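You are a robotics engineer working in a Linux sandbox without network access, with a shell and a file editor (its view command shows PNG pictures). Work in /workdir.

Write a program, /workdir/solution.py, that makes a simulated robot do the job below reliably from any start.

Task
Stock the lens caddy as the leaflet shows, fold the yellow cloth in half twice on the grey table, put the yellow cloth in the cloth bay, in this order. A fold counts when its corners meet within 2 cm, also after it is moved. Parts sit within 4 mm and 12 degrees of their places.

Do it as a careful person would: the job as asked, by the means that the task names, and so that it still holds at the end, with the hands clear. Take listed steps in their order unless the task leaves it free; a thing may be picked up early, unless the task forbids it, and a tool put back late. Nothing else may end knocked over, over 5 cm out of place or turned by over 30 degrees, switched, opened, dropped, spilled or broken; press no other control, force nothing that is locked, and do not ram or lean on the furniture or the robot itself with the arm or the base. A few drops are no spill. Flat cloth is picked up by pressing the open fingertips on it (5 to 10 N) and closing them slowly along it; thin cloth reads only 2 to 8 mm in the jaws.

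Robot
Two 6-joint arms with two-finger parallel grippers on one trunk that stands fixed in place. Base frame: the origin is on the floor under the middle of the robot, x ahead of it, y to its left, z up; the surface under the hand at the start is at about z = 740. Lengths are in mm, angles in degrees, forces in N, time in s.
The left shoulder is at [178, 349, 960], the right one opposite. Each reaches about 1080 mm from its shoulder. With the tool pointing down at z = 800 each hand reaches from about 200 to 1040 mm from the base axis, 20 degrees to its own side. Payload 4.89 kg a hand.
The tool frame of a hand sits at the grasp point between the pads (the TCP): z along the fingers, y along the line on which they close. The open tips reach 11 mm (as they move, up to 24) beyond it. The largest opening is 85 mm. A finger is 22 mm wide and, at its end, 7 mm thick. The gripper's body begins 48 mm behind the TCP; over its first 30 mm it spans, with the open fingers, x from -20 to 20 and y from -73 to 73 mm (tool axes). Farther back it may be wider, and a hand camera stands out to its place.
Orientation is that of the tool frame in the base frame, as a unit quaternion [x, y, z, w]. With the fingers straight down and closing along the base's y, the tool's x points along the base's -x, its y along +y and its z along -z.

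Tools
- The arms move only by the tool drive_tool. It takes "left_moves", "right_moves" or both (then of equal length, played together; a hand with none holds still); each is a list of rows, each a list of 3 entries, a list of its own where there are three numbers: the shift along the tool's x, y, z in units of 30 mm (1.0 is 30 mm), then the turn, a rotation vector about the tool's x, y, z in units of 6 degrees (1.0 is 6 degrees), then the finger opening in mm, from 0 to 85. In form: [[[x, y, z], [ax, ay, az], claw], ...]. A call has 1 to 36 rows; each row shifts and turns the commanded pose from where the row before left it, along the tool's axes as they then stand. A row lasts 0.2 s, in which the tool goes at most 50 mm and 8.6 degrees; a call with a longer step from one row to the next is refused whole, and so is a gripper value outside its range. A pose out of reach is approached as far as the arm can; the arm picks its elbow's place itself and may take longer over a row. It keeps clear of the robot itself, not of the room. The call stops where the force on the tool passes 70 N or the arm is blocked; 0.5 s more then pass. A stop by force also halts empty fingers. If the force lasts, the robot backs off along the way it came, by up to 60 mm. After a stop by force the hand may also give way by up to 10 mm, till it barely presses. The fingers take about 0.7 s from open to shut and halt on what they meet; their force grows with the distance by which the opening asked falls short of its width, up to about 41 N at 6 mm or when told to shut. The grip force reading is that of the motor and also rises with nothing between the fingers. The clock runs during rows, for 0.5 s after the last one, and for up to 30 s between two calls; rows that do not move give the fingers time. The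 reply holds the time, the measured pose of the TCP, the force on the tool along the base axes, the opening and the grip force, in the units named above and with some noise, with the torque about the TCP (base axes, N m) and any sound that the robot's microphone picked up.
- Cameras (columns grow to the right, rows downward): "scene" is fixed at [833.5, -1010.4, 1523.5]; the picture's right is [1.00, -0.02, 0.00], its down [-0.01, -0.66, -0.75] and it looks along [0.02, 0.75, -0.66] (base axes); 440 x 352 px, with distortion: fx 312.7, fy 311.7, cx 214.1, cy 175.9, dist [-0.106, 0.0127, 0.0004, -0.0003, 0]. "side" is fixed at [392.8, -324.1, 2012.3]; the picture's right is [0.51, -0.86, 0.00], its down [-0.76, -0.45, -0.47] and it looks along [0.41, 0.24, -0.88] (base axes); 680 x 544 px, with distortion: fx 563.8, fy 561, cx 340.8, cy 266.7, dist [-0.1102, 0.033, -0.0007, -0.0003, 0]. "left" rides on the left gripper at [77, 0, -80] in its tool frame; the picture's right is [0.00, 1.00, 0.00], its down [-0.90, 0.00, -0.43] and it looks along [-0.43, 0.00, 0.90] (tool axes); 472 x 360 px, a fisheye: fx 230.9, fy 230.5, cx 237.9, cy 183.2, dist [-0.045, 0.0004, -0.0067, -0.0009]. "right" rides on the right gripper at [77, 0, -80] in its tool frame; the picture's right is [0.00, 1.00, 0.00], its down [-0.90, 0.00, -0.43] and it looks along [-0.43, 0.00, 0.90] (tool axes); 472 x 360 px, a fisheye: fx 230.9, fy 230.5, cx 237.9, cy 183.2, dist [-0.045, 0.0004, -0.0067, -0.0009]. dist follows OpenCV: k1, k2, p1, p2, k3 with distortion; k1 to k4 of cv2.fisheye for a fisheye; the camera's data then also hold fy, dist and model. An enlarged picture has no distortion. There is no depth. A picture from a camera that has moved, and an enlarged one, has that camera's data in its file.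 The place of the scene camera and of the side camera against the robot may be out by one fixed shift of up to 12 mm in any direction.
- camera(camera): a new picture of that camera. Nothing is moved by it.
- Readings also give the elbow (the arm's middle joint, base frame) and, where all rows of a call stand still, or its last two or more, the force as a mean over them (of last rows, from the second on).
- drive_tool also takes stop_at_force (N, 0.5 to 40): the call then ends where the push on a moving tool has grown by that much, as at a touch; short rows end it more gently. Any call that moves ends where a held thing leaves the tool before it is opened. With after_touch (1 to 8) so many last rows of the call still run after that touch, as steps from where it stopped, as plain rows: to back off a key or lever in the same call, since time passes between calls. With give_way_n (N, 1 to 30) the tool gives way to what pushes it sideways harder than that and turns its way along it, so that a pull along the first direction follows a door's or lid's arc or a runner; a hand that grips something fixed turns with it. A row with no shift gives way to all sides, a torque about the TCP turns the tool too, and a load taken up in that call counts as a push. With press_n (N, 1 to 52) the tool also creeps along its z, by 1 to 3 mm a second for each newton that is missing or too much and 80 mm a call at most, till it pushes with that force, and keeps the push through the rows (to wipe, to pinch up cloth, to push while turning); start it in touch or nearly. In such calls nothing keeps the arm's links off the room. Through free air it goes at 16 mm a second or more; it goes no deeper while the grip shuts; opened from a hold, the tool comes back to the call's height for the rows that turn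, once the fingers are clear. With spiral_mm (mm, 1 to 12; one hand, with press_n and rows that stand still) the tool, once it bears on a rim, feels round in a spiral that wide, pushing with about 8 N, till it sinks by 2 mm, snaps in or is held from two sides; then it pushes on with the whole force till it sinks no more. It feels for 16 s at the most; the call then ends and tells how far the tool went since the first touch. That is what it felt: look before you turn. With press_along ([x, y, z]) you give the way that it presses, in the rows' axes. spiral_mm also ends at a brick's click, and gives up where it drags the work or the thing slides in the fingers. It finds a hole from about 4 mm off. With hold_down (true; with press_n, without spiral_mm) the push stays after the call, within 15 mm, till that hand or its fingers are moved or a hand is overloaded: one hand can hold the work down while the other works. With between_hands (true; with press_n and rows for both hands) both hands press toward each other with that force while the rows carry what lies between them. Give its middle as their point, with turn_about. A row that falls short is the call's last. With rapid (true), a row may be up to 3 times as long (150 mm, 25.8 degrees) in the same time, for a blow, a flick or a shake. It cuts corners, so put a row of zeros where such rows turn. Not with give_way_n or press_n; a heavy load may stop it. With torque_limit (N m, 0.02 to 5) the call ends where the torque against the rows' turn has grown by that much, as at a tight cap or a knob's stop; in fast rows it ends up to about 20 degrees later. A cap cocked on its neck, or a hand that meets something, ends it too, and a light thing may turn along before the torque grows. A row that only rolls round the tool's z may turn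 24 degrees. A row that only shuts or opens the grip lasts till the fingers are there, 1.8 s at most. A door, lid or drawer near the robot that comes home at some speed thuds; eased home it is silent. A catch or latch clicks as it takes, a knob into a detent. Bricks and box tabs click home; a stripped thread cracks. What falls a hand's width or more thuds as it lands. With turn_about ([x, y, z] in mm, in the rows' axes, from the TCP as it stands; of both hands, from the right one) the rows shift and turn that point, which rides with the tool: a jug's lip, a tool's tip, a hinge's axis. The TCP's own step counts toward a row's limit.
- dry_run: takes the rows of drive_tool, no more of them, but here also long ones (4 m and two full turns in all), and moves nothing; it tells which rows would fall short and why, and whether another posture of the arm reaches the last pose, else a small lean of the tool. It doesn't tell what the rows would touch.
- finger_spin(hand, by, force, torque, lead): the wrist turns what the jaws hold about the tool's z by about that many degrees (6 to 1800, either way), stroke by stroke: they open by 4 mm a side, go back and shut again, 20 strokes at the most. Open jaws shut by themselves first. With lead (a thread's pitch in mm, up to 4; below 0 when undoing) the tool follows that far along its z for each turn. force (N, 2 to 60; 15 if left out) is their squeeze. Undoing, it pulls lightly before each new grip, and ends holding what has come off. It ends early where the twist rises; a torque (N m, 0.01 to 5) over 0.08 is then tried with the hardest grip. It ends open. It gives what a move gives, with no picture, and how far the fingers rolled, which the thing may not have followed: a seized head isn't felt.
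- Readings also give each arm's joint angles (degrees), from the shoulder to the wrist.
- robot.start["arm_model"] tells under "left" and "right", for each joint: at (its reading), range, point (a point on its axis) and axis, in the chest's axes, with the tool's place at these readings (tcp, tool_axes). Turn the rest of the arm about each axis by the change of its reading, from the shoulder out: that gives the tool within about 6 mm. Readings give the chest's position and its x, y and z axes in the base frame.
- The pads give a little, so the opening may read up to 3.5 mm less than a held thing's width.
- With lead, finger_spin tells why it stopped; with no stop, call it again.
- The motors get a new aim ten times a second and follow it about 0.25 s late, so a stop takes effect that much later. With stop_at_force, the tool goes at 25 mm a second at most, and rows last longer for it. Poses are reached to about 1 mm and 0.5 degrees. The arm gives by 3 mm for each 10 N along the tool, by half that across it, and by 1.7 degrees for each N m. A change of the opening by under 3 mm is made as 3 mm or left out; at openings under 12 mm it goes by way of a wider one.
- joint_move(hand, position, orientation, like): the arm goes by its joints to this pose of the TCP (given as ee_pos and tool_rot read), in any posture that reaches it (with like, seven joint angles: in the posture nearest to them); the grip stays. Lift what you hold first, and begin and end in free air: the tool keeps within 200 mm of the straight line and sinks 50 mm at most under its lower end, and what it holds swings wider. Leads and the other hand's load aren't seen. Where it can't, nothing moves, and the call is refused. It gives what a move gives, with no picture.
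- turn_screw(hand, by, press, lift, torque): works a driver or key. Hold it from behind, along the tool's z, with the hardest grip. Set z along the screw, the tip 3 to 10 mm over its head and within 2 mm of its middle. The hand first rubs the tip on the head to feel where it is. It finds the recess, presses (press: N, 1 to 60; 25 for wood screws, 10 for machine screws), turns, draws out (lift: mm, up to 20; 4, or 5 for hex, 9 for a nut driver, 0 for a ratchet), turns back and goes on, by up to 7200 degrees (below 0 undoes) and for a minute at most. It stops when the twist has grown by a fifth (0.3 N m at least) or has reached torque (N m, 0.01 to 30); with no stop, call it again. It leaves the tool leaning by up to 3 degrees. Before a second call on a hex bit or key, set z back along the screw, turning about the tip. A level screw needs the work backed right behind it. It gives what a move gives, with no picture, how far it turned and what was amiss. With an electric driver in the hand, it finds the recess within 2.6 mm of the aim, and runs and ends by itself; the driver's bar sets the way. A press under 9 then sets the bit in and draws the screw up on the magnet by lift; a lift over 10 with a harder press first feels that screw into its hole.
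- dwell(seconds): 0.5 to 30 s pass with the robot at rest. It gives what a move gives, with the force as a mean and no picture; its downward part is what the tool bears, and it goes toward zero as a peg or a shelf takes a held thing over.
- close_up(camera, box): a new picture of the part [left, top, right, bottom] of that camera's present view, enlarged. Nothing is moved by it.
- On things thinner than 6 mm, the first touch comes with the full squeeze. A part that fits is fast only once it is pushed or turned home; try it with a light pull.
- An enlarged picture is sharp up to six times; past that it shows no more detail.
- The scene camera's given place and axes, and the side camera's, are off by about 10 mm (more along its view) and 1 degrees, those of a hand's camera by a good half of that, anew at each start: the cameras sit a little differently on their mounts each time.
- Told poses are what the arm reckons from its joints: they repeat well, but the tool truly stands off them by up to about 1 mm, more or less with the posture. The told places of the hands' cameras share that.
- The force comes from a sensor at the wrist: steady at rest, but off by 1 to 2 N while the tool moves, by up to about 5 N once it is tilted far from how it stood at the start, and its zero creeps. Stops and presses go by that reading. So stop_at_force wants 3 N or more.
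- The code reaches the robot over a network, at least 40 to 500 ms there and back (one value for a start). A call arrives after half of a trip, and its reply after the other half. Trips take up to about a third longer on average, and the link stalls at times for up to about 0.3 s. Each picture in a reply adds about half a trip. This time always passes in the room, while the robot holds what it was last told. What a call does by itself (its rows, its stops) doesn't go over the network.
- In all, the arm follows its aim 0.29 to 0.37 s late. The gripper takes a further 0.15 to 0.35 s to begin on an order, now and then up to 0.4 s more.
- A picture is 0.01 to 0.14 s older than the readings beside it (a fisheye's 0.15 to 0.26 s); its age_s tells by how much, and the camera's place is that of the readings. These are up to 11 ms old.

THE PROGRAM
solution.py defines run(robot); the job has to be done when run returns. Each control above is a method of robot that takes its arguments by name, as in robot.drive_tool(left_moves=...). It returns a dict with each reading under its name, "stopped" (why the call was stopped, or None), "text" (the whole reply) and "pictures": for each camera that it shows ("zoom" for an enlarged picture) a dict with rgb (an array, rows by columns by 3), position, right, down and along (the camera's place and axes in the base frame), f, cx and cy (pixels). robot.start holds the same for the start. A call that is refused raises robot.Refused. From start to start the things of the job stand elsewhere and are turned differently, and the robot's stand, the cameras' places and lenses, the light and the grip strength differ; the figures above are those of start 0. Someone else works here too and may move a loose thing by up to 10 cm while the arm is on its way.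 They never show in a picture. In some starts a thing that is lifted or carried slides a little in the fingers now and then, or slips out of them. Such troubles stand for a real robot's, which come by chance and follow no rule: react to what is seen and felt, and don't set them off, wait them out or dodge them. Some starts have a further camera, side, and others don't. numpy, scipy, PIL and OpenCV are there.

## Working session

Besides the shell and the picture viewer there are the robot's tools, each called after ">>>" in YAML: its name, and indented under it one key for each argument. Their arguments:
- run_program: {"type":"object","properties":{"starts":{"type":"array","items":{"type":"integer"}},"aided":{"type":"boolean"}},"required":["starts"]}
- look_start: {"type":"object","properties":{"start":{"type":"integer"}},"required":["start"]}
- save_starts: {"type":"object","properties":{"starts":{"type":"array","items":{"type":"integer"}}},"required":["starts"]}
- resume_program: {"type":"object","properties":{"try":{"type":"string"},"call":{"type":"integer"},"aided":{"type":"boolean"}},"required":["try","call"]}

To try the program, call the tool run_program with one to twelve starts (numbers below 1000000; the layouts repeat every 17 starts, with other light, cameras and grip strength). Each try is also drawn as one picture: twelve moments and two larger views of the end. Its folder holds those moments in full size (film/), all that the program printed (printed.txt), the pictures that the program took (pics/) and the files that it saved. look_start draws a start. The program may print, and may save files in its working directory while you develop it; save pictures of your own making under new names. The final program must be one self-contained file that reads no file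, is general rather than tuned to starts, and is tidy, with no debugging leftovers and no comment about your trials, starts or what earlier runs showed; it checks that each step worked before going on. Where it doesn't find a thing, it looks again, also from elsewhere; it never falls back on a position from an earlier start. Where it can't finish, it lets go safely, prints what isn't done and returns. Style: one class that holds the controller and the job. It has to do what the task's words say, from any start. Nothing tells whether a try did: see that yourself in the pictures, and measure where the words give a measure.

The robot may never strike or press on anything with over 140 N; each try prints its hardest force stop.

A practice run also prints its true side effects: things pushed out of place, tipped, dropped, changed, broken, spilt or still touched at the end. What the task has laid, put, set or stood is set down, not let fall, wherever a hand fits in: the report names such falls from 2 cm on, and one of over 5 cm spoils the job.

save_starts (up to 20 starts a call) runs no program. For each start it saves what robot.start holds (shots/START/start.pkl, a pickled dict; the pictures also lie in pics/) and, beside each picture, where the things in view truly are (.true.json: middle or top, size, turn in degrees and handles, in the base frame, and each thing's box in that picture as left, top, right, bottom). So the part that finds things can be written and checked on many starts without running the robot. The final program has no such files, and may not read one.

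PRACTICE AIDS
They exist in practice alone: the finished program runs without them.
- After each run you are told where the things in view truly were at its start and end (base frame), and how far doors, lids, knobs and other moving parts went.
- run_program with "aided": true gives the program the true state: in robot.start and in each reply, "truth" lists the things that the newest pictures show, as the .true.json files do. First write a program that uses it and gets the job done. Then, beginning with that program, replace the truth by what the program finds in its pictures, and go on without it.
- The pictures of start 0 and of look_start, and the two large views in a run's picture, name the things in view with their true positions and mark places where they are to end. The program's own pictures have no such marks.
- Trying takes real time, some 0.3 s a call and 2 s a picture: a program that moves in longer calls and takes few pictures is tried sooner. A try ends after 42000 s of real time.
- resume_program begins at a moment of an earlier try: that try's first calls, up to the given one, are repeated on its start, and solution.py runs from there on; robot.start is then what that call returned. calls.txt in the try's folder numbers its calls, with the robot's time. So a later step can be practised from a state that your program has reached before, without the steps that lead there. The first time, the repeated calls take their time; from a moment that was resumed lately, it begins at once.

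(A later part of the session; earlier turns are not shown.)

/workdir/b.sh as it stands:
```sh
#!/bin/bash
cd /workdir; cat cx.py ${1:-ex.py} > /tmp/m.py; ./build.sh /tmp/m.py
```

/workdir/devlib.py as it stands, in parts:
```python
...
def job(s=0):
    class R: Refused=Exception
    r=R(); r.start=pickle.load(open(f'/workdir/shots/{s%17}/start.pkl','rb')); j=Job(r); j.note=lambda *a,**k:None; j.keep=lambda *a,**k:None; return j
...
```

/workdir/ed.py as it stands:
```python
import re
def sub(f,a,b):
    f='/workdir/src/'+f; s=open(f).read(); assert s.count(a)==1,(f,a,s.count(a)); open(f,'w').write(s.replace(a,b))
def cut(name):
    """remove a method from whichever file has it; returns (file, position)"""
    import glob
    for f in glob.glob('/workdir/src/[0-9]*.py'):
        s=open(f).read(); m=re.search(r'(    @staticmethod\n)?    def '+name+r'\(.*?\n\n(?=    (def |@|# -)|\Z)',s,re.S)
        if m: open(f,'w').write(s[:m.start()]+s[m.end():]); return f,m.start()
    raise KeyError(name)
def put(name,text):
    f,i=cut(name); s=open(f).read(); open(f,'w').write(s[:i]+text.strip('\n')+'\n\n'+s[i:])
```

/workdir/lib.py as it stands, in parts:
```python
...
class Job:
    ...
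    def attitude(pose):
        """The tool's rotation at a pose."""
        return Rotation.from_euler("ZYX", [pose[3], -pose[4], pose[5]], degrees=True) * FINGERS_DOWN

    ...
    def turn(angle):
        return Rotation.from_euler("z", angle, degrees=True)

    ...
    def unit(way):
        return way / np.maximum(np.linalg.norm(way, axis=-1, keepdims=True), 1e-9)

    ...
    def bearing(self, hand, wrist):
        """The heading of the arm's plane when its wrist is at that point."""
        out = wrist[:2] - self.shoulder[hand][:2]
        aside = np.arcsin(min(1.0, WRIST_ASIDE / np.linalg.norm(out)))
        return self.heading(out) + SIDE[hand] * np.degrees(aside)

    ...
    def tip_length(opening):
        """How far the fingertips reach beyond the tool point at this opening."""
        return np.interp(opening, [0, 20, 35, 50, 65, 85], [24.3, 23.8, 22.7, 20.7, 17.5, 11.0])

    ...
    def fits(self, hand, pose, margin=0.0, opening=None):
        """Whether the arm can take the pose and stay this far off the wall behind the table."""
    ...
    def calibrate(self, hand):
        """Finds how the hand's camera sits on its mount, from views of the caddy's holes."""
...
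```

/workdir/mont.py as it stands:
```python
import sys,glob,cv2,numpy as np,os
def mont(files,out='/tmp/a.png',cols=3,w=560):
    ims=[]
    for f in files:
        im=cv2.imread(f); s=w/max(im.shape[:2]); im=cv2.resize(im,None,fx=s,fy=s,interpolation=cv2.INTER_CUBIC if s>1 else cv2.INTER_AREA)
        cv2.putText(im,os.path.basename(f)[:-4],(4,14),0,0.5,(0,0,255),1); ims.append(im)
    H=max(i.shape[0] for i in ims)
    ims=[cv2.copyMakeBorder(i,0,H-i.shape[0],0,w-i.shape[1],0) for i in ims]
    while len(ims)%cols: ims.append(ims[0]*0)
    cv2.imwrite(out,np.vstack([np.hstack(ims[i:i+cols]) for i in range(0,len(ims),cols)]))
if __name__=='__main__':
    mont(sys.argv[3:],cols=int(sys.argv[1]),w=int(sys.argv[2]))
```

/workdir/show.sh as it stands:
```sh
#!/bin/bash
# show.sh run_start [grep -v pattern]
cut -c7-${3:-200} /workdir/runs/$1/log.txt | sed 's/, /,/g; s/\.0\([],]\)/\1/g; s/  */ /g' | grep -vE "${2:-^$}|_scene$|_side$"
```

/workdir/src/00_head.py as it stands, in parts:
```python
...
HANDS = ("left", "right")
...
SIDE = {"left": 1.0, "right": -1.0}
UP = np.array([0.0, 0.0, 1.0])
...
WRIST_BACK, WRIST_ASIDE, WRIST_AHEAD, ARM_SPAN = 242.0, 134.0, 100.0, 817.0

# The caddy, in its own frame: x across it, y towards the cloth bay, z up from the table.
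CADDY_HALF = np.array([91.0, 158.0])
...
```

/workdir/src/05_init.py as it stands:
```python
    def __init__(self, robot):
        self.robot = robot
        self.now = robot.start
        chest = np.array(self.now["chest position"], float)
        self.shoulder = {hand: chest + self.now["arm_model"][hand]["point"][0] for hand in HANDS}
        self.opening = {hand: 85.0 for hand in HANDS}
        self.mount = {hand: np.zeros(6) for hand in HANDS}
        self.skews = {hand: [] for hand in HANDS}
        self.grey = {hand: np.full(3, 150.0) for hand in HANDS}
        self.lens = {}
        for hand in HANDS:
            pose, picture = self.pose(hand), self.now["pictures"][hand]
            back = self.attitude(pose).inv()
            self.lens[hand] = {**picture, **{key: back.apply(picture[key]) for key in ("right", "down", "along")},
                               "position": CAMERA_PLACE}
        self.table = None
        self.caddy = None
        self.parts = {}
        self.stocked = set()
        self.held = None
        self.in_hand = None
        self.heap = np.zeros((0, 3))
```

>>> run_program:
  starts: [0,1,2,8,10,16]
  aided: true

```text
start 0: the program ran to its end; ended at 209 s after 98 calls; force stops 0; side effects: none; picture: runs/013_start0/film.png
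truly, at the start (base frame, mm): lens caddy middle [888.0, 132.0, 754.0], turned -106.0 degrees; spare lens middle [679.0, 311.0, 761.0], turned 109.0 degrees; air blower middle [642.0, 235.0, 789.0], turned 8.0 degrees; wipes tin middle [851.0, 449.0, 768.0], turned 130.0 degrees; lens fluid bottle middle [952.0, 482.0, 780.0], turned 16.0 degrees; swab tube middle [1010.0, 310.0, 778.0], turned 74.0 degrees; lens brush middle [784.0, 340.0, 778.0], turned 14.0 degrees; inspection torch middle [857.0, 318.0, 777.0], turned 77.0 degrees; yellow cloth middle [820.0, -127.0, 756.0], its own corners [[799.0, -12.0, 742.0], [812.0, -98.0, 741.0], [911.0, -201.0, 741.0], [759.0, -139.0, 741.0]], 26% lying open; grey table top [849.0, -55.0, 740.0], turned -90.0 degrees; cloth bay top [955.0, 113.0, 744.0], turned -106.0 degrees
truly, at the end (base frame, mm): lens caddy middle [888.0, 132.0, 754.0], turned -106.0 degrees; spare lens middle [679.0, 311.0, 761.0], turned 109.0 degrees; air blower middle [642.0, 235.0, 789.0], turned 8.0 degrees; wipes tin middle [851.0, 449.0, 768.0], turned 130.0 degrees; lens fluid bottle middle [952.0, 482.0, 780.0], turned 16.0 degrees; swab tube middle [1010.0, 310.0, 778.0], turned 74.0 degrees; lens brush middle [784.0, 340.0, 778.0], turned 14.0 degrees; inspection torch middle [857.0, 318.0, 777.0], turned 77.0 degrees; yellow cloth middle [697.0, -323.0, 744.0], its own corners [[566.0, -294.0, 678.0], [645.0, -383.0, 741.0], [888.0, -328.0, 743.0], [649.0, -397.0, 742.0]], 39% lying open; grey table top [849.0, -55.0, 740.0], turned -90.0 degrees; cloth bay top [955.0, 113.0, 744.0], turned -106.0 degrees; leaflet middle [990.0, -433.0, 873.0], turned -91.0 degrees

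start 1: the program ran to its end; ended at 205 s after 94 calls; force stops 0; side effects: none; picture: runs/013_start1/film.png
truly, at the start (base frame, mm): lens caddy middle [747.0, 116.0, 754.0], turned -105.0 degrees; spare lens middle [621.0, 337.0, 761.0], turned -152.0 degrees; air blower middle [508.0, 126.0, 789.0], turned -51.0 degrees; wipes tin middle [744.0, 332.0, 768.0], turned -39.0 degrees; lens fluid bottle middle [516.0, 258.0, 780.0], turned 106.0 degrees; swab tube middle [533.0, 204.0, 778.0], turned -127.0 degrees; lens brush middle [687.0, 280.0, 778.0], turned 57.0 degrees; inspection torch middle [868.0, 274.0, 777.0], turned -145.0 degrees; yellow cloth middle [609.0, -263.0, 754.0], its own corners [[617.0, -139.0, 742.0], [644.0, -228.0, 741.0], [660.0, -372.0, 741.0], [596.0, -252.0, 778.0]], 21% lying open; grey table top [699.0, -155.0, 740.0], turned -90.0 degrees; cloth bay top [813.0, 98.0, 744.0], turned -105.0 degrees
truly, at the end (base frame, mm): lens caddy middle [747.0, 116.0, 754.0], turned -105.0 degrees; spare lens middle [621.0, 337.0, 761.0], turned -152.0 degrees; air blower middle [508.0, 126.0, 789.0], turned -51.0 degrees; wipes tin middle [744.0, 332.0, 768.0], turned -39.0 degrees; lens fluid bottle middle [516.0, 258.0, 780.0], turned 106.0 degrees; swab tube middle [533.0, 204.0, 778.0], turned -127.0 degrees; lens brush middle [687.0, 280.0, 778.0], turned 57.0 degrees; inspection torch middle [868.0, 274.0, 777.0], turned -145.0 degrees; yellow cloth middle [541.0, -250.0, 745.0], its own corners [[629.0, -371.0, 743.0], [470.0, -214.0, 754.0], [583.0, -117.0, 741.0], [582.0, -374.0, 741.0]], 44% lying open; grey table top [699.0, -155.0, 740.0], turned -90.0 degrees; cloth bay top [813.0, 98.0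, 744.0], turned -105.0 degrees; leaflet middle [843.0, -525.0, 873.0], turned -90.0 degrees

start 2: the program ran to its end; ended at 197 s after 98 calls; force stops 0; side effects: none; picture: runs/013_start2/film.png
truly, at the start (base frame, mm): lens caddy middle [814.0, 152.0, 754.0], turned -91.0 degrees; spare lens middle [566.0, 1.0, 761.0], turned -147.0 degrees; air blower middle [735.0, -4.0, 789.0], turned 119.0 degrees; wipes tin middle [647.0, 381.0, 768.0], turned -11.0 degrees; lens fluid bottle middle [581.0, 194.0, 780.0], turned -120.0 degrees; swab tube middle [595.0, 300.0, 778.0], turned -64.0 degrees; lens brush middle [785.0, 368.0, 778.0], turned -169.0 degrees; inspection torch middle [861.0, 303.0, 777.0], turned -105.0 degrees; yellow cloth middle [665.0, -258.0, 756.0], its own corners [[654.0, -147.0, 743.0], [656.0, -233.0, 741.0], [717.0, -368.0, 743.0], [676.0, -225.0, 764.0]], 25% lying open; grey table top [749.0, -155.0, 740.0], turned -90.0 degrees; cloth bay top [883.0, 150.0, 744.0], turned -91.0 degrees; leaflet middle [893.0, -525.0, 873.0], turned -90.0 degrees
truly, at the end (base frame, mm): lens caddy middle [814.0, 152.0, 754.0], turned -91.0 degrees; spare lens middle [566.0, 1.0, 761.0], turned -147.0 degrees; air blower middle [735.0, -4.0, 789.0], turned 119.0 degrees; wipes tin middle [647.0, 381.0, 768.0], turned -11.0 degrees; lens fluid bottle middle [581.0, 194.0, 780.0], turned -120.0 degrees; swab tube middle [595.0, 300.0, 778.0], turned -64.0 degrees; lens brush middle [785.0, 368.0, 778.0], turned -169.0 degrees; inspection torch middle [861.0, 303.0, 777.0], turned -105.0 degrees; yellow cloth middle [592.0, -108.0, 742.0], its own corners [[472.0, -67.0, 673.0], [548.0, -138.0, 740.0], [773.0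, -83.0, 749.0], [542.0, -168.0, 741.0]], 44% lying open; grey table top [749.0, -155.0, 740.0], turned -90.0 degrees; cloth bay top [883.0, 150.0, 744.0], turned -91.0 degrees; leaflet middle [893.0, -525.0, 873.0], turned -90.0 degrees

start 8: the program ran to its end; ended at 202 s after 96 calls; force stops 0; side effects: none; picture: runs/013_start8/film.png
truly, at the start (base frame, mm): lens caddy middle [745.0, 207.0, 754.0], turned -112.0 degrees; spare lens middle [653.0, 470.0, 761.0], turned 121.0 degrees; air blower middle [486.0, 166.0, 789.0], turned -125.0 degrees; wipes tin middle [543.0, 401.0, 768.0], turned 8.0 degrees; lens fluid bottle middle [775.0, 454.0, 780.0], turned 23.0 degrees; swab tube middle [502.0, 342.0, 778.0], turned 29.0 degrees; lens brush middle [866.0, 416.0, 778.0], turned -115.0 degrees; inspection torch middle [492.0, 289.0, 777.0], turned 46.0 degrees; yellow cloth middle [603.0, -133.0, 758.0], its own corners [[613.0, -10.0, 742.0], [615.0, -103.0, 741.0], [648.0, -240.0, 741.0], [520.0, -163.0, 741.0]], 25% lying open; grey table top [699.0, -55.0, 740.0], turned -90.0 degrees; cloth bay top [809.0, 181.0, 744.0], turned -112.0 degrees; leaflet middle [843.0, -425.0, 873.0], turned -90.0 degrees
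truly, at the end (base frame, mm): lens caddy middle [745.0, 207.0, 754.0], turned -112.0 degrees; spare lens middle [653.0, 470.0, 761.0], turned 121.0 degrees; air blower middle [486.0, 166.0, 789.0], turned -125.0 degrees; wipes tin middle [543.0, 401.0, 768.0], turned 8.0 degrees; lens fluid bottle middle [775.0, 454.0, 780.0], turned 23.0 degrees; swab tube middle [502.0, 342.0, 778.0], turned 29.0 degrees; lens brush middle [866.0, 416.0, 778.0], turned -115.0 degrees; inspection torch middle [492.0, 289.0, 777.0], turned 46.0 degrees; yellow cloth middle [545.0, -8.0, 742.0], its own corners [[417.0, 36.0, 681.0], [483.0, 11.0, 741.0], [734.0, 5.0, 745.0], [487.0, 36.0, 741.0]], 31% lying open; grey table top [699.0, -55.0, 740.0], turned -90.0 degrees; cloth bay top [809.0, 181.0, 744.0], turned -112.0 degrees; leaflet middle [843.0, -425.0, 873.0], turned -90.0 degrees

start 10: the program ran to its end; ended at 204 s after 93 calls; force stops 0; side effects: none; picture: runs/013_start10/film.png
truly, at the start (base frame, mm): lens caddy middle [810.0, 168.0, 754.0], turned -91.0 degrees; spare lens middle [570.0, -39.0, 761.0], turned -64.0 degrees; air blower middle [569.0, 117.0, 789.0], turned 112.0 degrees; wipes tin middle [643.0, 316.0, 768.0], turned -83.0 degrees; lens fluid bottle middle [573.0, 295.0, 780.0], turned -93.0 degrees; swab tube middle [794.0, 305.0, 778.0], turned -14.0 degrees; lens brush middle [850.0, 316.0, 778.0], turned -38.0 degrees; inspection torch middle [705.0, 337.0, 777.0], turned 134.0 degrees; yellow cloth middle [666.0, -228.0, 755.0], its own corners [[668.0, -102.0, 741.0], [694.0, -197.0, 741.0], [715.0, -318.0, 741.0], [608.0, -253.0, 767.0]], 23% lying open; grey table top [749.0, -155.0, 740.0], turned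 -90.0 degrees; cloth bay top [879.0, 166.0, 744.0], turned -91.0 degrees
truly, at the end (base frame, mm): lens caddy middle [810.0, 168.0, 754.0], turned -91.0 degrees; spare lens middle [571.0, -39.0, 761.0], turned -64.0 degrees; air blower middle [569.0, 117.0, 789.0], turned 112.0 degrees; wipes tin middle [643.0, 316.0, 768.0], turned -83.0 degrees; lens fluid bottle middle [573.0, 295.0, 780.0], turned -93.0 degrees; swab tube middle [794.0, 305.0, 778.0], turned -14.0 degrees; lens brush middle [850.0, 316.0, 778.0], turned -38.0 degrees; inspection torch middle [705.0, 337.0, 777.0], turned 134.0 degrees; yellow cloth middle [589.0, -303.0, 747.0], its own corners [[585.0, -128.0, 744.0], [697.0, -302.0, 745.0], [654.0, -437.0, 741.0], [636.0, -291.0, 741.0]], 41% lying open; grey table top [749.0, -155.0, 740.0], turned -90.0 degrees; cloth bay top [879.0, 166.0, 744.0], turned -91.0 degrees; leaflet middle [893.0, -525.0, 873.0], turned -90.0 degrees

start 16: the program ran to its end; ended at 234 s after 97 calls; force stops 0; side effects: none; picture: runs/013_start16/film.png
truly, at the start (base frame, mm): lens caddy middle [754.0, 225.0, 754.0], turned -79.0 degrees; spare lens middle [754.0, 0.0, 761.0], turned -90.0 degrees; air blower middle [630.0, 28.0, 789.0], turned 76.0 degrees; wipes tin middle [539.0, 305.0, 768.0], turned 178.0 degrees; lens fluid bottle middle [583.0, 388.0, 780.0], turned -85.0 degrees; swab tube middle [848.0, 399.0, 778.0], turned 71.0 degrees; lens brush middle [676.0, 447.0, 778.0], turned 105.0 degrees; inspection torch middle [772.0, 377.0, 777.0], turned 88.0 degrees; yellow cloth middle [655.0, -180.0, 756.0], its own corners [[628.0, -82.0, 741.0], [621.0, -166.0, 741.0], [731.0, -279.0, 741.0], [585.0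, -177.0, 741.0]], 29% lying open; grey table top [749.0, -105.0, 740.0], turned -90.0 degrees; cloth bay top [822.0, 239.0, 744.0], turned -79.0 degrees
truly, at the end (base frame, mm): lens caddy middle [754.0, 225.0, 754.0], turned -79.0 degrees; spare lens middle [754.0, 1.0, 761.0], turned -90.0 degrees; air blower middle [630.0, 28.0, 789.0], turned 76.0 degrees; wipes tin middle [539.0, 305.0, 768.0], turned 178.0 degrees; lens fluid bottle middle [583.0, 388.0, 780.0], turned -85.0 degrees; swab tube middle [848.0, 399.0, 778.0], turned 71.0 degrees; lens brush middle [676.0, 447.0, 778.0], turned 105.0 degrees; inspection torch middle [772.0, 377.0, 777.0], turned 88.0 degrees; yellow cloth middle [604.0, -236.0, 747.0], its own corners [[583.0, -387.0, 749.0], [546.0, -263.0, 741.0], [617.0, -59.0, 745.0], [673.0, -278.0, 741.0]], 56% lying open; grey table top [749.0, -105.0, 740.0], turned -90.0 degrees; cloth bay top [822.0, 239.0, 744.0], turned -79.0 degrees; leaflet middle [893.0, -475.0, 873.0], turned -90.0 degrees
```

```bash
cd /workdir && for s in 0 1 2 8 10 16; do echo == $s; ./show.sh 013_start$s 'ST (pressed|l )|area|CHECK|tent|fold1|CL (heap|hang|low|apex \[)' 175 | sed -E 's/\] [0-9.]+ ([0-9.]+) sides/] \1/; s/ST (shut|stretched [0-9]+) l \[[^]]*\] (\[[^]]*\]) ([0-9.]+) r \[[^]]*\]/\1 \2 \3/' | cut -c1-125; done; python3 mont.py 6 320 $(for n in heap apex flat; do for s in 0 1 2 8 10 16; do ls runs/013_start$s/n*_$n.jpg; done; done; for s in 0 1 2 8 10 16; do ls runs/013_start$s/n*_edge*.jpg | tail -1; done)
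```

```text
== 0
 36.1 c17 calibration right [5.1,1.3,-1.6,0.3,-0.3,0.1] 1.00 [887.7,131.4,740] -105.71
 36.1 c17 cal True
 42.6 c19 corner [801,-17] [0.4,-0.9] 30 angle 78.47
 58.6 c23 shut [0.1,0.4,-1] 85.30 [-0.8,-0.4,7.1] 6.80
 67.8 c26 CL laid [[760,-287,779],[738,-304,754],[744,-161,741],[741,-293,740]] 0.25 [44,37,144,132]
 79.6 c30 shut [1,0.3,7.2] 0.00 [0.2,0,0.1] 3.10
 103.7 c45 stretched 164 [0.5,-0.4,0.3] 0.00 [0,0,-0.4] 3.10
 103.7 c45 CL stretched [[810,-280,999],[800,-317,920],[799,-329,760],[769,-343,827]] 0.11 [188,88,160,75]
 110.3 c49 CL dragged [[589,-277,774],[640,-303,741],[809,-318,741],[664,-340,740]] 0.34 [104,66,170,147]
 117.7 c53 corner [805,-322] [-0.9,-0.5] 24 angle 92.43
 137.3 c57 shut [0.2,-0.6,-0.5] 0.00 [0.7,-0.6,7.8] 2.30
 137.3 c57 CL apex held [[613,-356,629],[649,-297,744],[808,-318,744],[664,-340,740]] 0.33 [123,134,160,146]
 162.9 c73 stretched 169 [0,-1.1,0] 0.00 [0.2,0.3,0.1] 2.30
 162.9 c73 CL stretched [[585,-262,684],[689,-355,783],[676,-353,1000],[674,-343,777]] 0.15 [152,171,217,223]
 172.3 c79 CL flat [[561,-293,681],[645,-383,741],[876,-350,771],[649,-397,742]] 0.38 [149,137,235,234]
 185.0 c84 CL flat [[566,-294,678],[645,-383,741],[888,-328,743],[649,-397,742]] 0.39 [147,135,249,249]
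 201.0 c89 shut [-0.2,0.5,-0.5] 0.00 [0,-0.4,0.2] 0.00
 203.7 c91 stop stopped in row 1 (left hand): the arm was blocked (arm near the other arm); the commanded pose is now the mea
 204.6 c92 stop stopped in row 2 (left hand): the arm was blocked (arm near the other arm); the commanded pose is now the mea
 205.5 c93 stop stopped in row 1 (left hand): the arm was blocked (arm near the other arm); the commanded pose is now the mea
 206.4 c94 stop stopped in row 1 (left hand): the arm was blocked (arm near the other arm); the commanded pose is now the mea
 207.3 c95 stop stopped in row 1 (left hand): the arm was blocked (arm near the other arm); the commanded pose is now the mea
 207.3 c95 stretched 122 [0.3,1.2,-0.6] 0.00 [0.1,-0.5,-0.2] 0.00
 209.0 c98 SHORT left [712.4,-310,932.7,-132.6,1.2,19.2] [667,-46,775,-90,0,0] time_s: 209.0
e_pos: [712.4,-310,932.7]
ool_rot: [0.902,0.398,0.058,0.157]
orce: [-0.2,1.1,-0.6]
oment: [-0.15,-0.05,-0.03]
ripper_width: 0.0
rip_force: 32.7
oint angles: [39.9,72.4,0,11.7,103.3,88.1,-92.2]
lbow: [366,155.1,1087.
 209.0 c98 UNFINISHED short
== 1
 34.4 c17 calibration right [4.9,-4.2,-14.8,-0.5,0.6,0.5] 0.98 [746.3,115.6,740] -104.66
 34.4 c17 cal True
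 40.6 c19 corner [618,-143] [0.2,-1] 26 angle 84.41
 56.5 c23 shut [-0.5,0.2,-0.6] 85.30 [-0.1,0.6,8.1] 7.60
 65.5 c26 CL laid [[610,-398,773],[642,-391,756],[688,-267,749],[571,-334,768]] 0.26 [75,37,132,136]
 82.8 c30 shut [-2.3,1.6,7] 1.40 [0,0.3,0.8] 2.90
 90.5 c34 stretched 98 [-0.3,-0.8,0] 1.40 [-0.2,1.3,0.2] 3.20
 90.5 c34 CL stretched [[652,-326,998],[642,-305,993],[658,-143,998],[603,-321,844]] 0.16 [162,24,163,242]
 96.8 c38 CL dragged [[432,-325,772],[423,-304,765],[438,-146,772],[524,-291,742]] 0.28 [103,24,159,171]
 104.2 c42 corner [453,-225] [-0.3,0.9] 68 angle 37.45
 114.7 c46 shut [-0.4,0.1,0] 1.40 [-0.3,0.1,0.9] 0.00
 114.7 c46 CL apex held [[487,-210,447],[368,-167,582],[438,-146,772],[433,-165,537]] 0.12 [114,185,204,236]
 138.4 c62 stretched 169 [-0.8,0.5,0.1] 1.40 [-0.1,0.6,0.9] 0.00
 138.4 c62 CL stretched [[429,-193,687],[520,-64,801],[525,-78,998],[525,-128,765]] 0.13 [140,195,198,238]
 147.7 c68 CL flat [[427,-120,679],[518,-31,741],[724,-83,767],[483,-116,741]] 0.33 [84,142,214,245]
 159.4 c73 CL flat [[432,-119,678],[518,-31,741],[734,-91,744],[483,-116,741]] 0.34 [81,138,224,252]
 175.1 c78 shut [-0.4,-0.4,7.1] 1.40 [-0.6,0,5.6] 2.50
 186.8 c84 stretched 122 [0.4,-29.7,0.3] 1.40 [-1,30.5,0.5] 2.20
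== 2
 33.8 c17 calibration right [0.7,0.7,-2.8,0.2,-0.3,0.1] 0.99 [813.4,152,740] -91.32
 33.8 c17 cal True
 39.6 c19 corner [660,-153] [0.4,-0.9] 24 angle 89.42
 54.8 c23 shut [-0.2,0.3,0.2] 85.20 [-0.6,0.3,7.2] 7.10
 63.6 c26 CL laid [[665,-397,765],[711,-398,741],[686,-249,747],[705,-431,741]] 0.26 [58,52,151,183]
 75.7 c30 shut [-1.1,0.9,7.1] 1.60 [-0.4,0.7,0.5] 6.50
 88.4 c38 stretched 122 [-0.3,-1.1,-0.2] 1.60 [-0.1,1,0] 6.50
 88.4 c38 CL stretched [[716,-348,985],[728,-322,893],[707,-120,993],[717,-341,872]] 0.19 [113,96,226,252]
 94.3 c42 CL dragged [[495,-343,760],[577,-328,745],[488,-125,767],[589,-342,741]] 0.31 [96,85,223,241]
 101.5 c46 corner [503,-169] [-1,-0.1] 68 angle 165.54
 111.3 c50 shut [-0.4,0.3,-0.2] 1.60 [0,-0.5,0.1] 0.00
 111.3 c50 CL apex held [[494,-197,440],[463,-107,577],[488,-124,768],[504,-154,525]] 0.13 [96,167,193,245]
 134.6 c66 stretched 169 [-0.4,0.1,-0.1] 1.60 [-0.4,-0.2,-0.2] 0.00
 134.6 c66 CL stretched [[495,-151,674],[623,-113,802],[574,-79,995],[567,-100,749]] 0.09 [116,185,202,247]
 143.1 c72 CL flat [[456,-68,688],[548,-138,741],[774,-82,764],[542,-168,741]] 0.42 [142,127,234,248]
 154.7 c77 CL flat [[468,-66,678],[548,-138,741],[775,-84,756],[542,-168,741]] 0.43 [141,125,234,248]
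 170.3 c82 shut [0.1,-0.1,6.3] 0.00 [-0.4,-0.3,0.3] 0.00
 181.2 c88 stretched 122 [-0.4,-0.2,-0.2] 0.00 [-0.6,0.4,0.1] 0.00
== 8
 34.3 c17 calibration right [-1.7,2.4,0.7,-0,0.1,0.6] 1.00 [745.2,206.8,740] -112.48
 34.3 c17 cal True
 40.5 c19 corner [613,-14] [0.2,-1] 28 angle 82.06
 57.3 c23 shut [0.3,0,0.5] 85.00 [0,0.9,8.4] 7.00
 66.2 c26 CL laid [[615,-297,755],[655,-277,741],[637,-162,741],[550,-224,765]] 0.31 [98,47,116,109]
 79.2 c30 shut [0.7,-1,7.5] 2.00 [-0.2,1.1,-0.7] 2.30
 89.5 c36 stretched 110 [0.3,-3,0.1] 2.00 [-0.4,4,-1] 2.30
 89.5 c36 CL stretched [[666,-237,971],[676,-240,873],[658,-27,994],[575,-193,883]] 0.19 [134,99,246,216]
 95.4 c40 CL dragged [[445,-235,750],[547,-249,743],[438,-31,770],[426,-147,711]] 0.29 [98,103,245,131]
 102.5 c44 corner [453,-148] [-0.2,1] 68 angle 19.36
 113.5 c48 shut [0.3,0.2,0.1] 2.00 [-0.2,0.5,0.5] 0.00
 113.5 c48 CL apex held [[391,-79,456],[458,-49,557],[438,-31,770],[420,-56,559]] 0.10 [109,125,215,213]
 137.0 c64 stretched 169 [0.3,-0.3,0.4] 2.00 [-0.6,0.6,-1.2] 0.00
 137.0 c64 CL stretched [[418,9,683],[525,6,779],[529,24,992],[487,22,782]] 0.11 [121,144,214,214]
 145.6 c70 CL flat [[410,40,687],[482,12,741],[728,22,762],[487,36,741]] 0.31 [94,94,247,242]
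 157.7 c75 CL flat [[418,38,680],[482,12,741],[733,5,746],[487,36,741]] 0.31 [92,92,251,248]
 174.7 c80 shut [0.2,0.5,1] 0.00 [-0.3,1.2,-0.5] 0.00
 186.0 c86 stretched 122 [0.2,-0.4,0.4] 0.00 [-0.3,1,-0.6] 0.00
== 10
 35.6 c17 calibration right [0.7,1.5,10.4,-0.5,-0.5,-0.2] 1.00 [809.5,167.5,740] -91.54
 35.6 c17 cal True
 41.8 c19 corner [668,-105] [0.2,-1] 30 angle 79.70
 54.1 c23 shut [-0.5,0,-1.4] 85.20 [-0.3,-0.2,7.8] 2.80
 63.1 c26 CL laid [[664,-400,778],[682,-402,741],[619,-253,743],[577,-352,742]] 0.34 [106,41,162,108]
 75.0 c30 shut [-1.3,0.7,6.4] 1.90 [-0.1,0.7,0] 2.80
 85.9 c36 stretched 110 [-0.4,-2.1,-0.4] 1.90 [0,3,-0.3] 2.80
 85.9 c36 CL stretched [[714,-340,999],[718,-342,904],[715,-131,985],[651,-274,898]] 0.18 [136,95,226,179]
 92.2 c40 CL dragged [[494,-337,775],[570,-345,741],[494,-134,759],[525,-265,741]] 0.26 [85,84,225,136]
 99.3 c44 corner [503,-205] [-0.4,0.9] 68 angle 29.88
 109.8 c48 shut [-0.6,0.4,-0.8] 1.90 [0,0.2,-0.1] 0.00
 109.8 c48 CL apex held [[489,-141,443],[490,-152,534],[494,-133,759],[534,-199,566]] 0.10 [143,92,226,208]
 134.3 c64 stretched 169 [-0.5,0.5,-1.5] 1.90 [-0.1,0.5,-0.4] 0.00
 134.3 c64 CL stretched [[491,-82,668],[555,-77,760],[578,-83,985],[584,-113,786]] 0.11 [153,112,226,201]
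 143.4 c70 CL flat [[475,-70,677],[534,-58,741],[778,-87,754],[559,-173,741]] 0.39 [148,88,246,236]
 155.5 c75 CL flat [[481,-70,675],[534,-58,741],[782,-88,741],[559,-173,741]] 0.40 [145,85,250,239]
 177.9 c80 shut [0.3,-0.7,7.1] 3.70 [0.1,1,5.4] 2.50
 185.1 c83 stretched 104 [-0.5,-27.2,-0.4] 1.90 [-0.6,28.4,-0.6] 2.50
== 16
 39.6 c17 calibration right [2.7,2,3.1,-0.4,0.7,-0.1] 1.00 [754.3,224.9,740] -78.63
 39.6 c17 cal True
 46.6 c19 corner [670,-70] [-0.5,-0.9] 20 angle 106.36
 62.5 c23 shut [-0.4,0.9,-0.4] 85.20 [-1.2,-0.2,6.7] 4.40
 72.1 c26 CL laid [[651,-383,747],[565,-288,752],[580,-165,744],[655,-299,742]] 0.39 [84,128,124,154]
 84.7 c30 shut [0.9,-0.5,7.2] 2.00 [-0.5,0.1,-0.1] 2.40
 103.3 c40 stretched 134 [-1.1,-0.9,-0.4] 2.00 [-0.6,2.7,-0.5] 2.40
 103.3 c40 CL stretched [[703,-328,982],[649,-232,898],[701,-54,1001],[706,-246,842]] 0.18 [162,139,212,249]
 111.0 c44 CL dragged [[483,-324,756],[527,-207,741],[482,-57,777],[549,-258,744]] 0.35 [94,126,161,214]
 119.2 c48 corner [503,-196] [-0.2,1] 68 angle 23.85
 129.6 c52 shut [0.3,-0.5,0] 2.00 [-0.8,0.1,0.3] 0.00
 129.6 c52 CL apex held [[463,-140,476],[482,-43,584],[482,-57,777],[458,-160,582]] 0.11 [108,146,194,222]
 156.8 c68 stretched 169 [-0.2,0,-0.5] 2.00 [-0.4,0.6,0] 0.00
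 156.8 c68 CL stretched [[474,-104,707],[547,-4,807],[577,-26,1002],[577,-80,789]] 0.14 [134,159,199,220]
 167.4 c74 CL flat [[459,-63,704],[564,24,741],[777,-30,772],[544,-95,741]] 0.38 [98,141,222,244]
 180.3 c79 CL flat [[461,-63,701],[564,24,741],[788,-56,742],[544,-95,741]] 0.39 [98,141,238,247]
 203.4 c84 shut [1,-0.7,7.6] 2.00 [0,0.2,7.1] 5.30
 211.7 c87 stretched 104 [0.1,-15,-0.3] 1.50 [-0.4,15.3,0] 2.00
```

View /tmp/a.png

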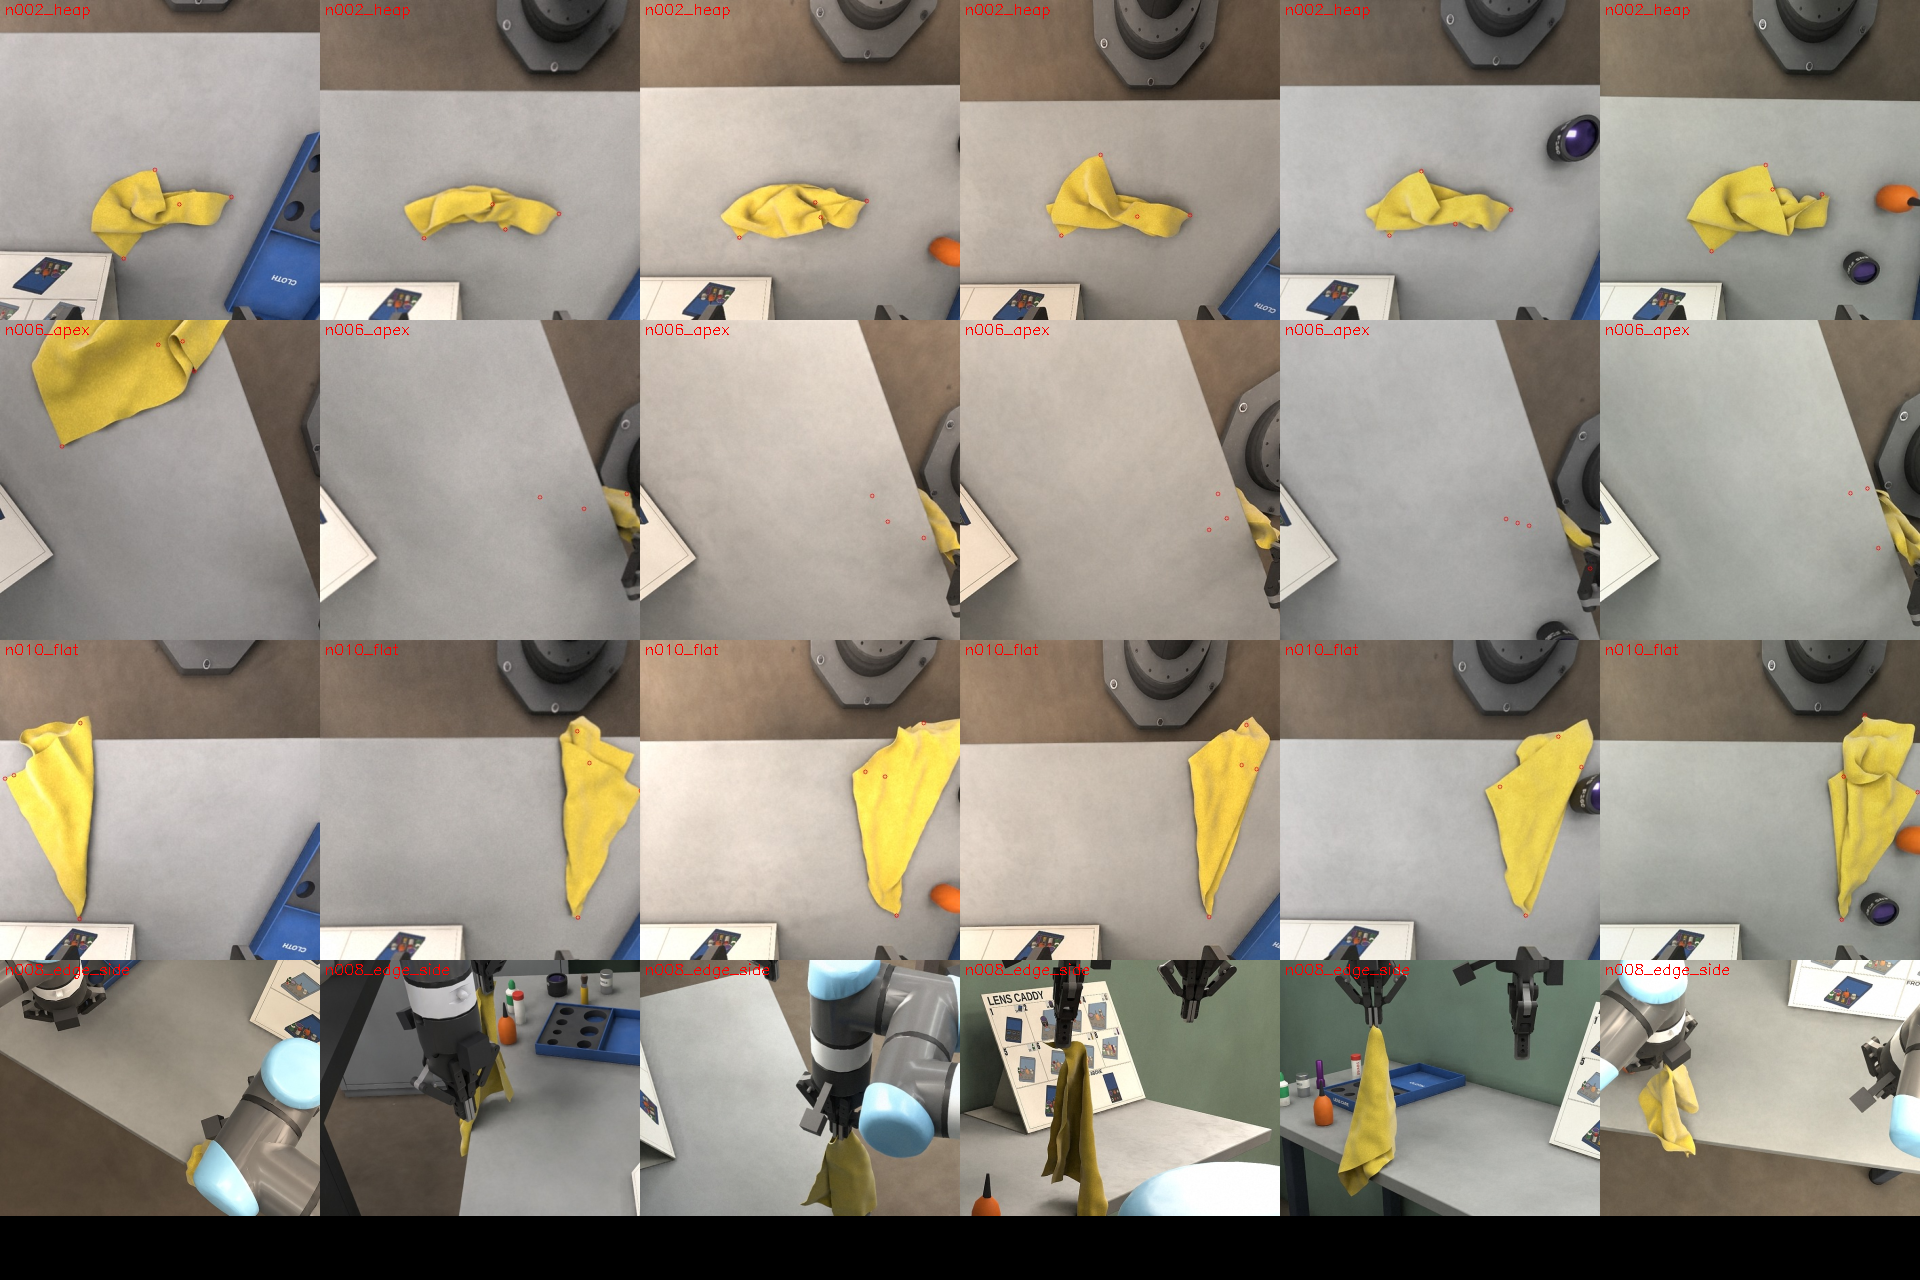

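```bash
cd /workdir
cat > src/55_arms.py <<'E'
    # -------------------------------------------------------- both arms at once

    def limbs(self, hand, pose):
        """Balls, as x, y, z and radius, that fill a hand, its wrist and its forearm at a pose."""
        rotation = self.attitude(pose)
        along = rotation.apply(UP)
        wrist = pose[:3] - WRIST_BACK * along
        aside = self.turn(self.bearing(hand, wrist)).apply([0.0, 1.0, 0.0])
        link = wrist - WRIST_AHEAD * self.unit(np.cross(along, aside))
        forearm = link + SIDE[hand] * WRIST_ASIDE * aside
        back = self.shoulder[hand] - forearm
        rise = self.unit(np.cross(aside, back)) * np.sqrt(max(0.0, ARM_SPAN ** 2 - back @ back))
        balls = [np.c_[pose[:3] + rotation.apply(HAND_BALLS[:, :3]), HAND_BALLS[:, 3]]]
        for start, end, radius in ((wrist + 60 * along, wrist - 15 * along, 58), (link, forearm, 58),
                                   (forearm, forearm + (back + rise) / 2, 52)):
            balls.append(np.c_[np.linspace(start, end, 7), np.full(7, radius)])
        return np.vstack(balls)

    @staticmethod
    def apart(some, others):
        """The least distance between two sets of balls."""
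        distances = np.linalg.norm(some[:, None, :3] - others[:, :3], axis=-1)
        return (distances - some[:, None, 3] - others[:, 3]).min(initial=1000.0)

    def tips_at(self, place, yaw, pitch=0.0, roll=0.0):
        """The pose that has the shut fingers' tips at a place."""
        pose = np.array([0, 0, 0, yaw, pitch, roll], float)
        pose[:3] = place - self.attitude(pose).apply(self.tip_length(0) * UP)
        return pose

    def tips(self, hand):
        pose = self.pose(hand)
        return pose[:3] + self.attitude(pose).apply(self.tip_length(0) * UP)

    def easiest(self, options):
        """Picks for each hand one of its options, given as a cost and a list of poses.

        Returns the cheapest cost and choice with which the arms clear the room and each other, or None.
        """
        allowed = {hand: [] for hand in options}
        for hand in options:
            for cost, way, *more in sorted(options[hand], key=lambda option: option[0]):
                if len(allowed[hand]) < (40 if len(options) > 1 else 1) and all(self.fits(hand, pose, 5, 35.0) for pose in way):
                    balls = [self.limbs(hand, pose) for pose in way]
                    if all(self.apart(some, self.clutter) > 4 for some in balls):
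                        allowed[hand].append((cost, balls, way, *more))
        for choice in sorted(product(*allowed.values()), key=lambda choice: sum(option[0] for option in choice)):
            if len(choice) < 2 or all(self.apart(*pair) > ARM_GAP for pair in zip(choice[0][1], choice[1][1])):
                return sum(option[0] for option in choice), {hand: option[2:] for hand, option in zip(options, choice)}
        return None

    def leaning(self, ways, yaws):
        """Poses, leaning as little as they may, that take each hand's fingertips along its way; or None."""
        options = {hand: [(np.hypot(pitch, roll), [self.tips_at(place, yaws[hand], pitch, roll) for place in way])
                          for pitch, roll in product(range(-45, 46, 9), repeat=2) if np.hypot(pitch, roll) < 50]
                   for hand, way in ways.items()}
        found = self.easiest(options)
        return found and {hand: choice[0] for hand, choice in found[1].items()}

E
python3 - <<'E'
from ed import *
sub('00_head.py','''# The caddy, in its own''','''# Balls (x, y, z in the tool frame, and radius) that fill a nearly shut hand and its camera.
HAND_BALLS = np.array([(0, y, z, radius) for z, aside, radius in ((8, 12, 16), (-20, 22, 22), (-55, 42, 26))
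                       for y in (-aside, aside)]
                      + [(0, 0, -100, 46), (0, 0, -145, 46), (50, 0, -92, 26), (80, 0, -87, 32)], float)
ARM_GAP = 25.0

# The caddy, in its own''')
sub('05_init.py','''        self.heap = np.zeros((0, 3))
''','''        self.heap = np.zeros((0, 3))
        self.clutter = np.zeros((0, 4))
''')
E
cat > t12.py <<'E'
from devlib import *
j=job(1)
# check the arm model against the reported elbow
for s in (0,1,2,3):
    j=job(s)
    for h in HANDS:
        b=j.limbs(h,j.pose(h)); print(h,b[-1],j.now[h+'_elbow'])
print(j.shoulder, j.now['arm_model']['left']['point'])
# known contact / blocks
print(j.apart(j.limbs('left',np.array([615.6,-274.3,953.1,-83.8,0.3,-1.7])),j.limbs('right',np.array([596.6,-360.2,938.1,93.2,0.8,-2.4]))))
for d in (90,110,130,160,200): print(d,j.apart(j.limbs('left',np.array([650,-200,800,-90,0,0.])),j.limbs('right',np.array([650,-200-d,800,90,0,0.]))))
E
./b.sh; python3 t12.py; ./show.sh 013_start0 | grep -B6 -m1 blocked | cut -c1-170
```

```text
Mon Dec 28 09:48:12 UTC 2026
left [  -8.67  306.27 1346.27   52.  ] [11.0, 325.2, 1371.0]
right [ 217.14 -376.39 1334.58   52.  ] [233.8, -364.0, 1344.0]
left [ 160.65  442.52 1355.24   52.  ] [180.9, 439.8, 1366.9]
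right [ 161.67 -398.62 1355.04   52.  ] [181.1, -386.9, 1366.0]
left [  22.58  424.29 1366.55   52.  ] [40.1, 414.9, 1385.1]
right [ 186.51 -416.22 1348.23   52.  ] [205.9, -409.2, 1359.0]
left [   9.92  410.48 1365.28   52.  ] [34.1, 407.9, 1384.2]
right [ 124.37 -396.54 1362.74   52.  ] [139.0, -384.1, 1376.0]
{'left': array([ 60.2, 420. , 960. ]), 'right': array([  60.2, -420. ,  960. ])} [[60.0, 420.0, 0.0], [85.6, 284.4, 0.0], [85.6, 284.4, 0.0], [33.8, 407.9, 424.1], [400.5, 477.0, 303.8], [424.0, 352.2, 303.8], [522.4, 370.8, 203.9]]
-19.803352900619174
90 -26.0
110 -6.0
130 14.0
160 44.0
200 84.0
 185.0 c84 n010 flat area 0.37
 185.0 c84 CL CHECKPOINT [[566,-294,678],[645,-383,741],[888,-328,743],[649,-397,742]] 768.00 0.39 sides [147,135,249,249]
 196.9 c88 ST pressed l [706.1,-309.6,868.5,-133.6,1.2,19.4] [-0.3,1.1,0.2] 34.80 r [757.8,-184.7,993,4.2,-0.1,-0.1] [0,-0.2,0.3] 34.80
 201.0 c89 ST shut l [714.5,-319,834.1,-133.6,1.1,19.5] [-0.2,0.5,-0.5] 0.00 r [757.9,-184.7,955.1,4.2,-0.1,-0.1] [0,-0.4,0.2] 0.00
 202.9 c90 CL tent [[566,-294,678],[645,-383,741],[888,-328,743],[649,-397,742]] 768.00 0.39 sides [147,135,249,249]
 202.9 c90 ST l [713.5,-317.1,936.5,-133.6,1.1,19.8] [0,1.2,-0.5] 0.00 r [757.4,-184.2,1069.8,4.2,-0.1,-0.1] [-0.1,-0.2,0] 0.00
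 203.7 c91 stop stopped in row 1 (left hand): the arm was blocked (arm near the other arm); the commanded pose is now the meas
```

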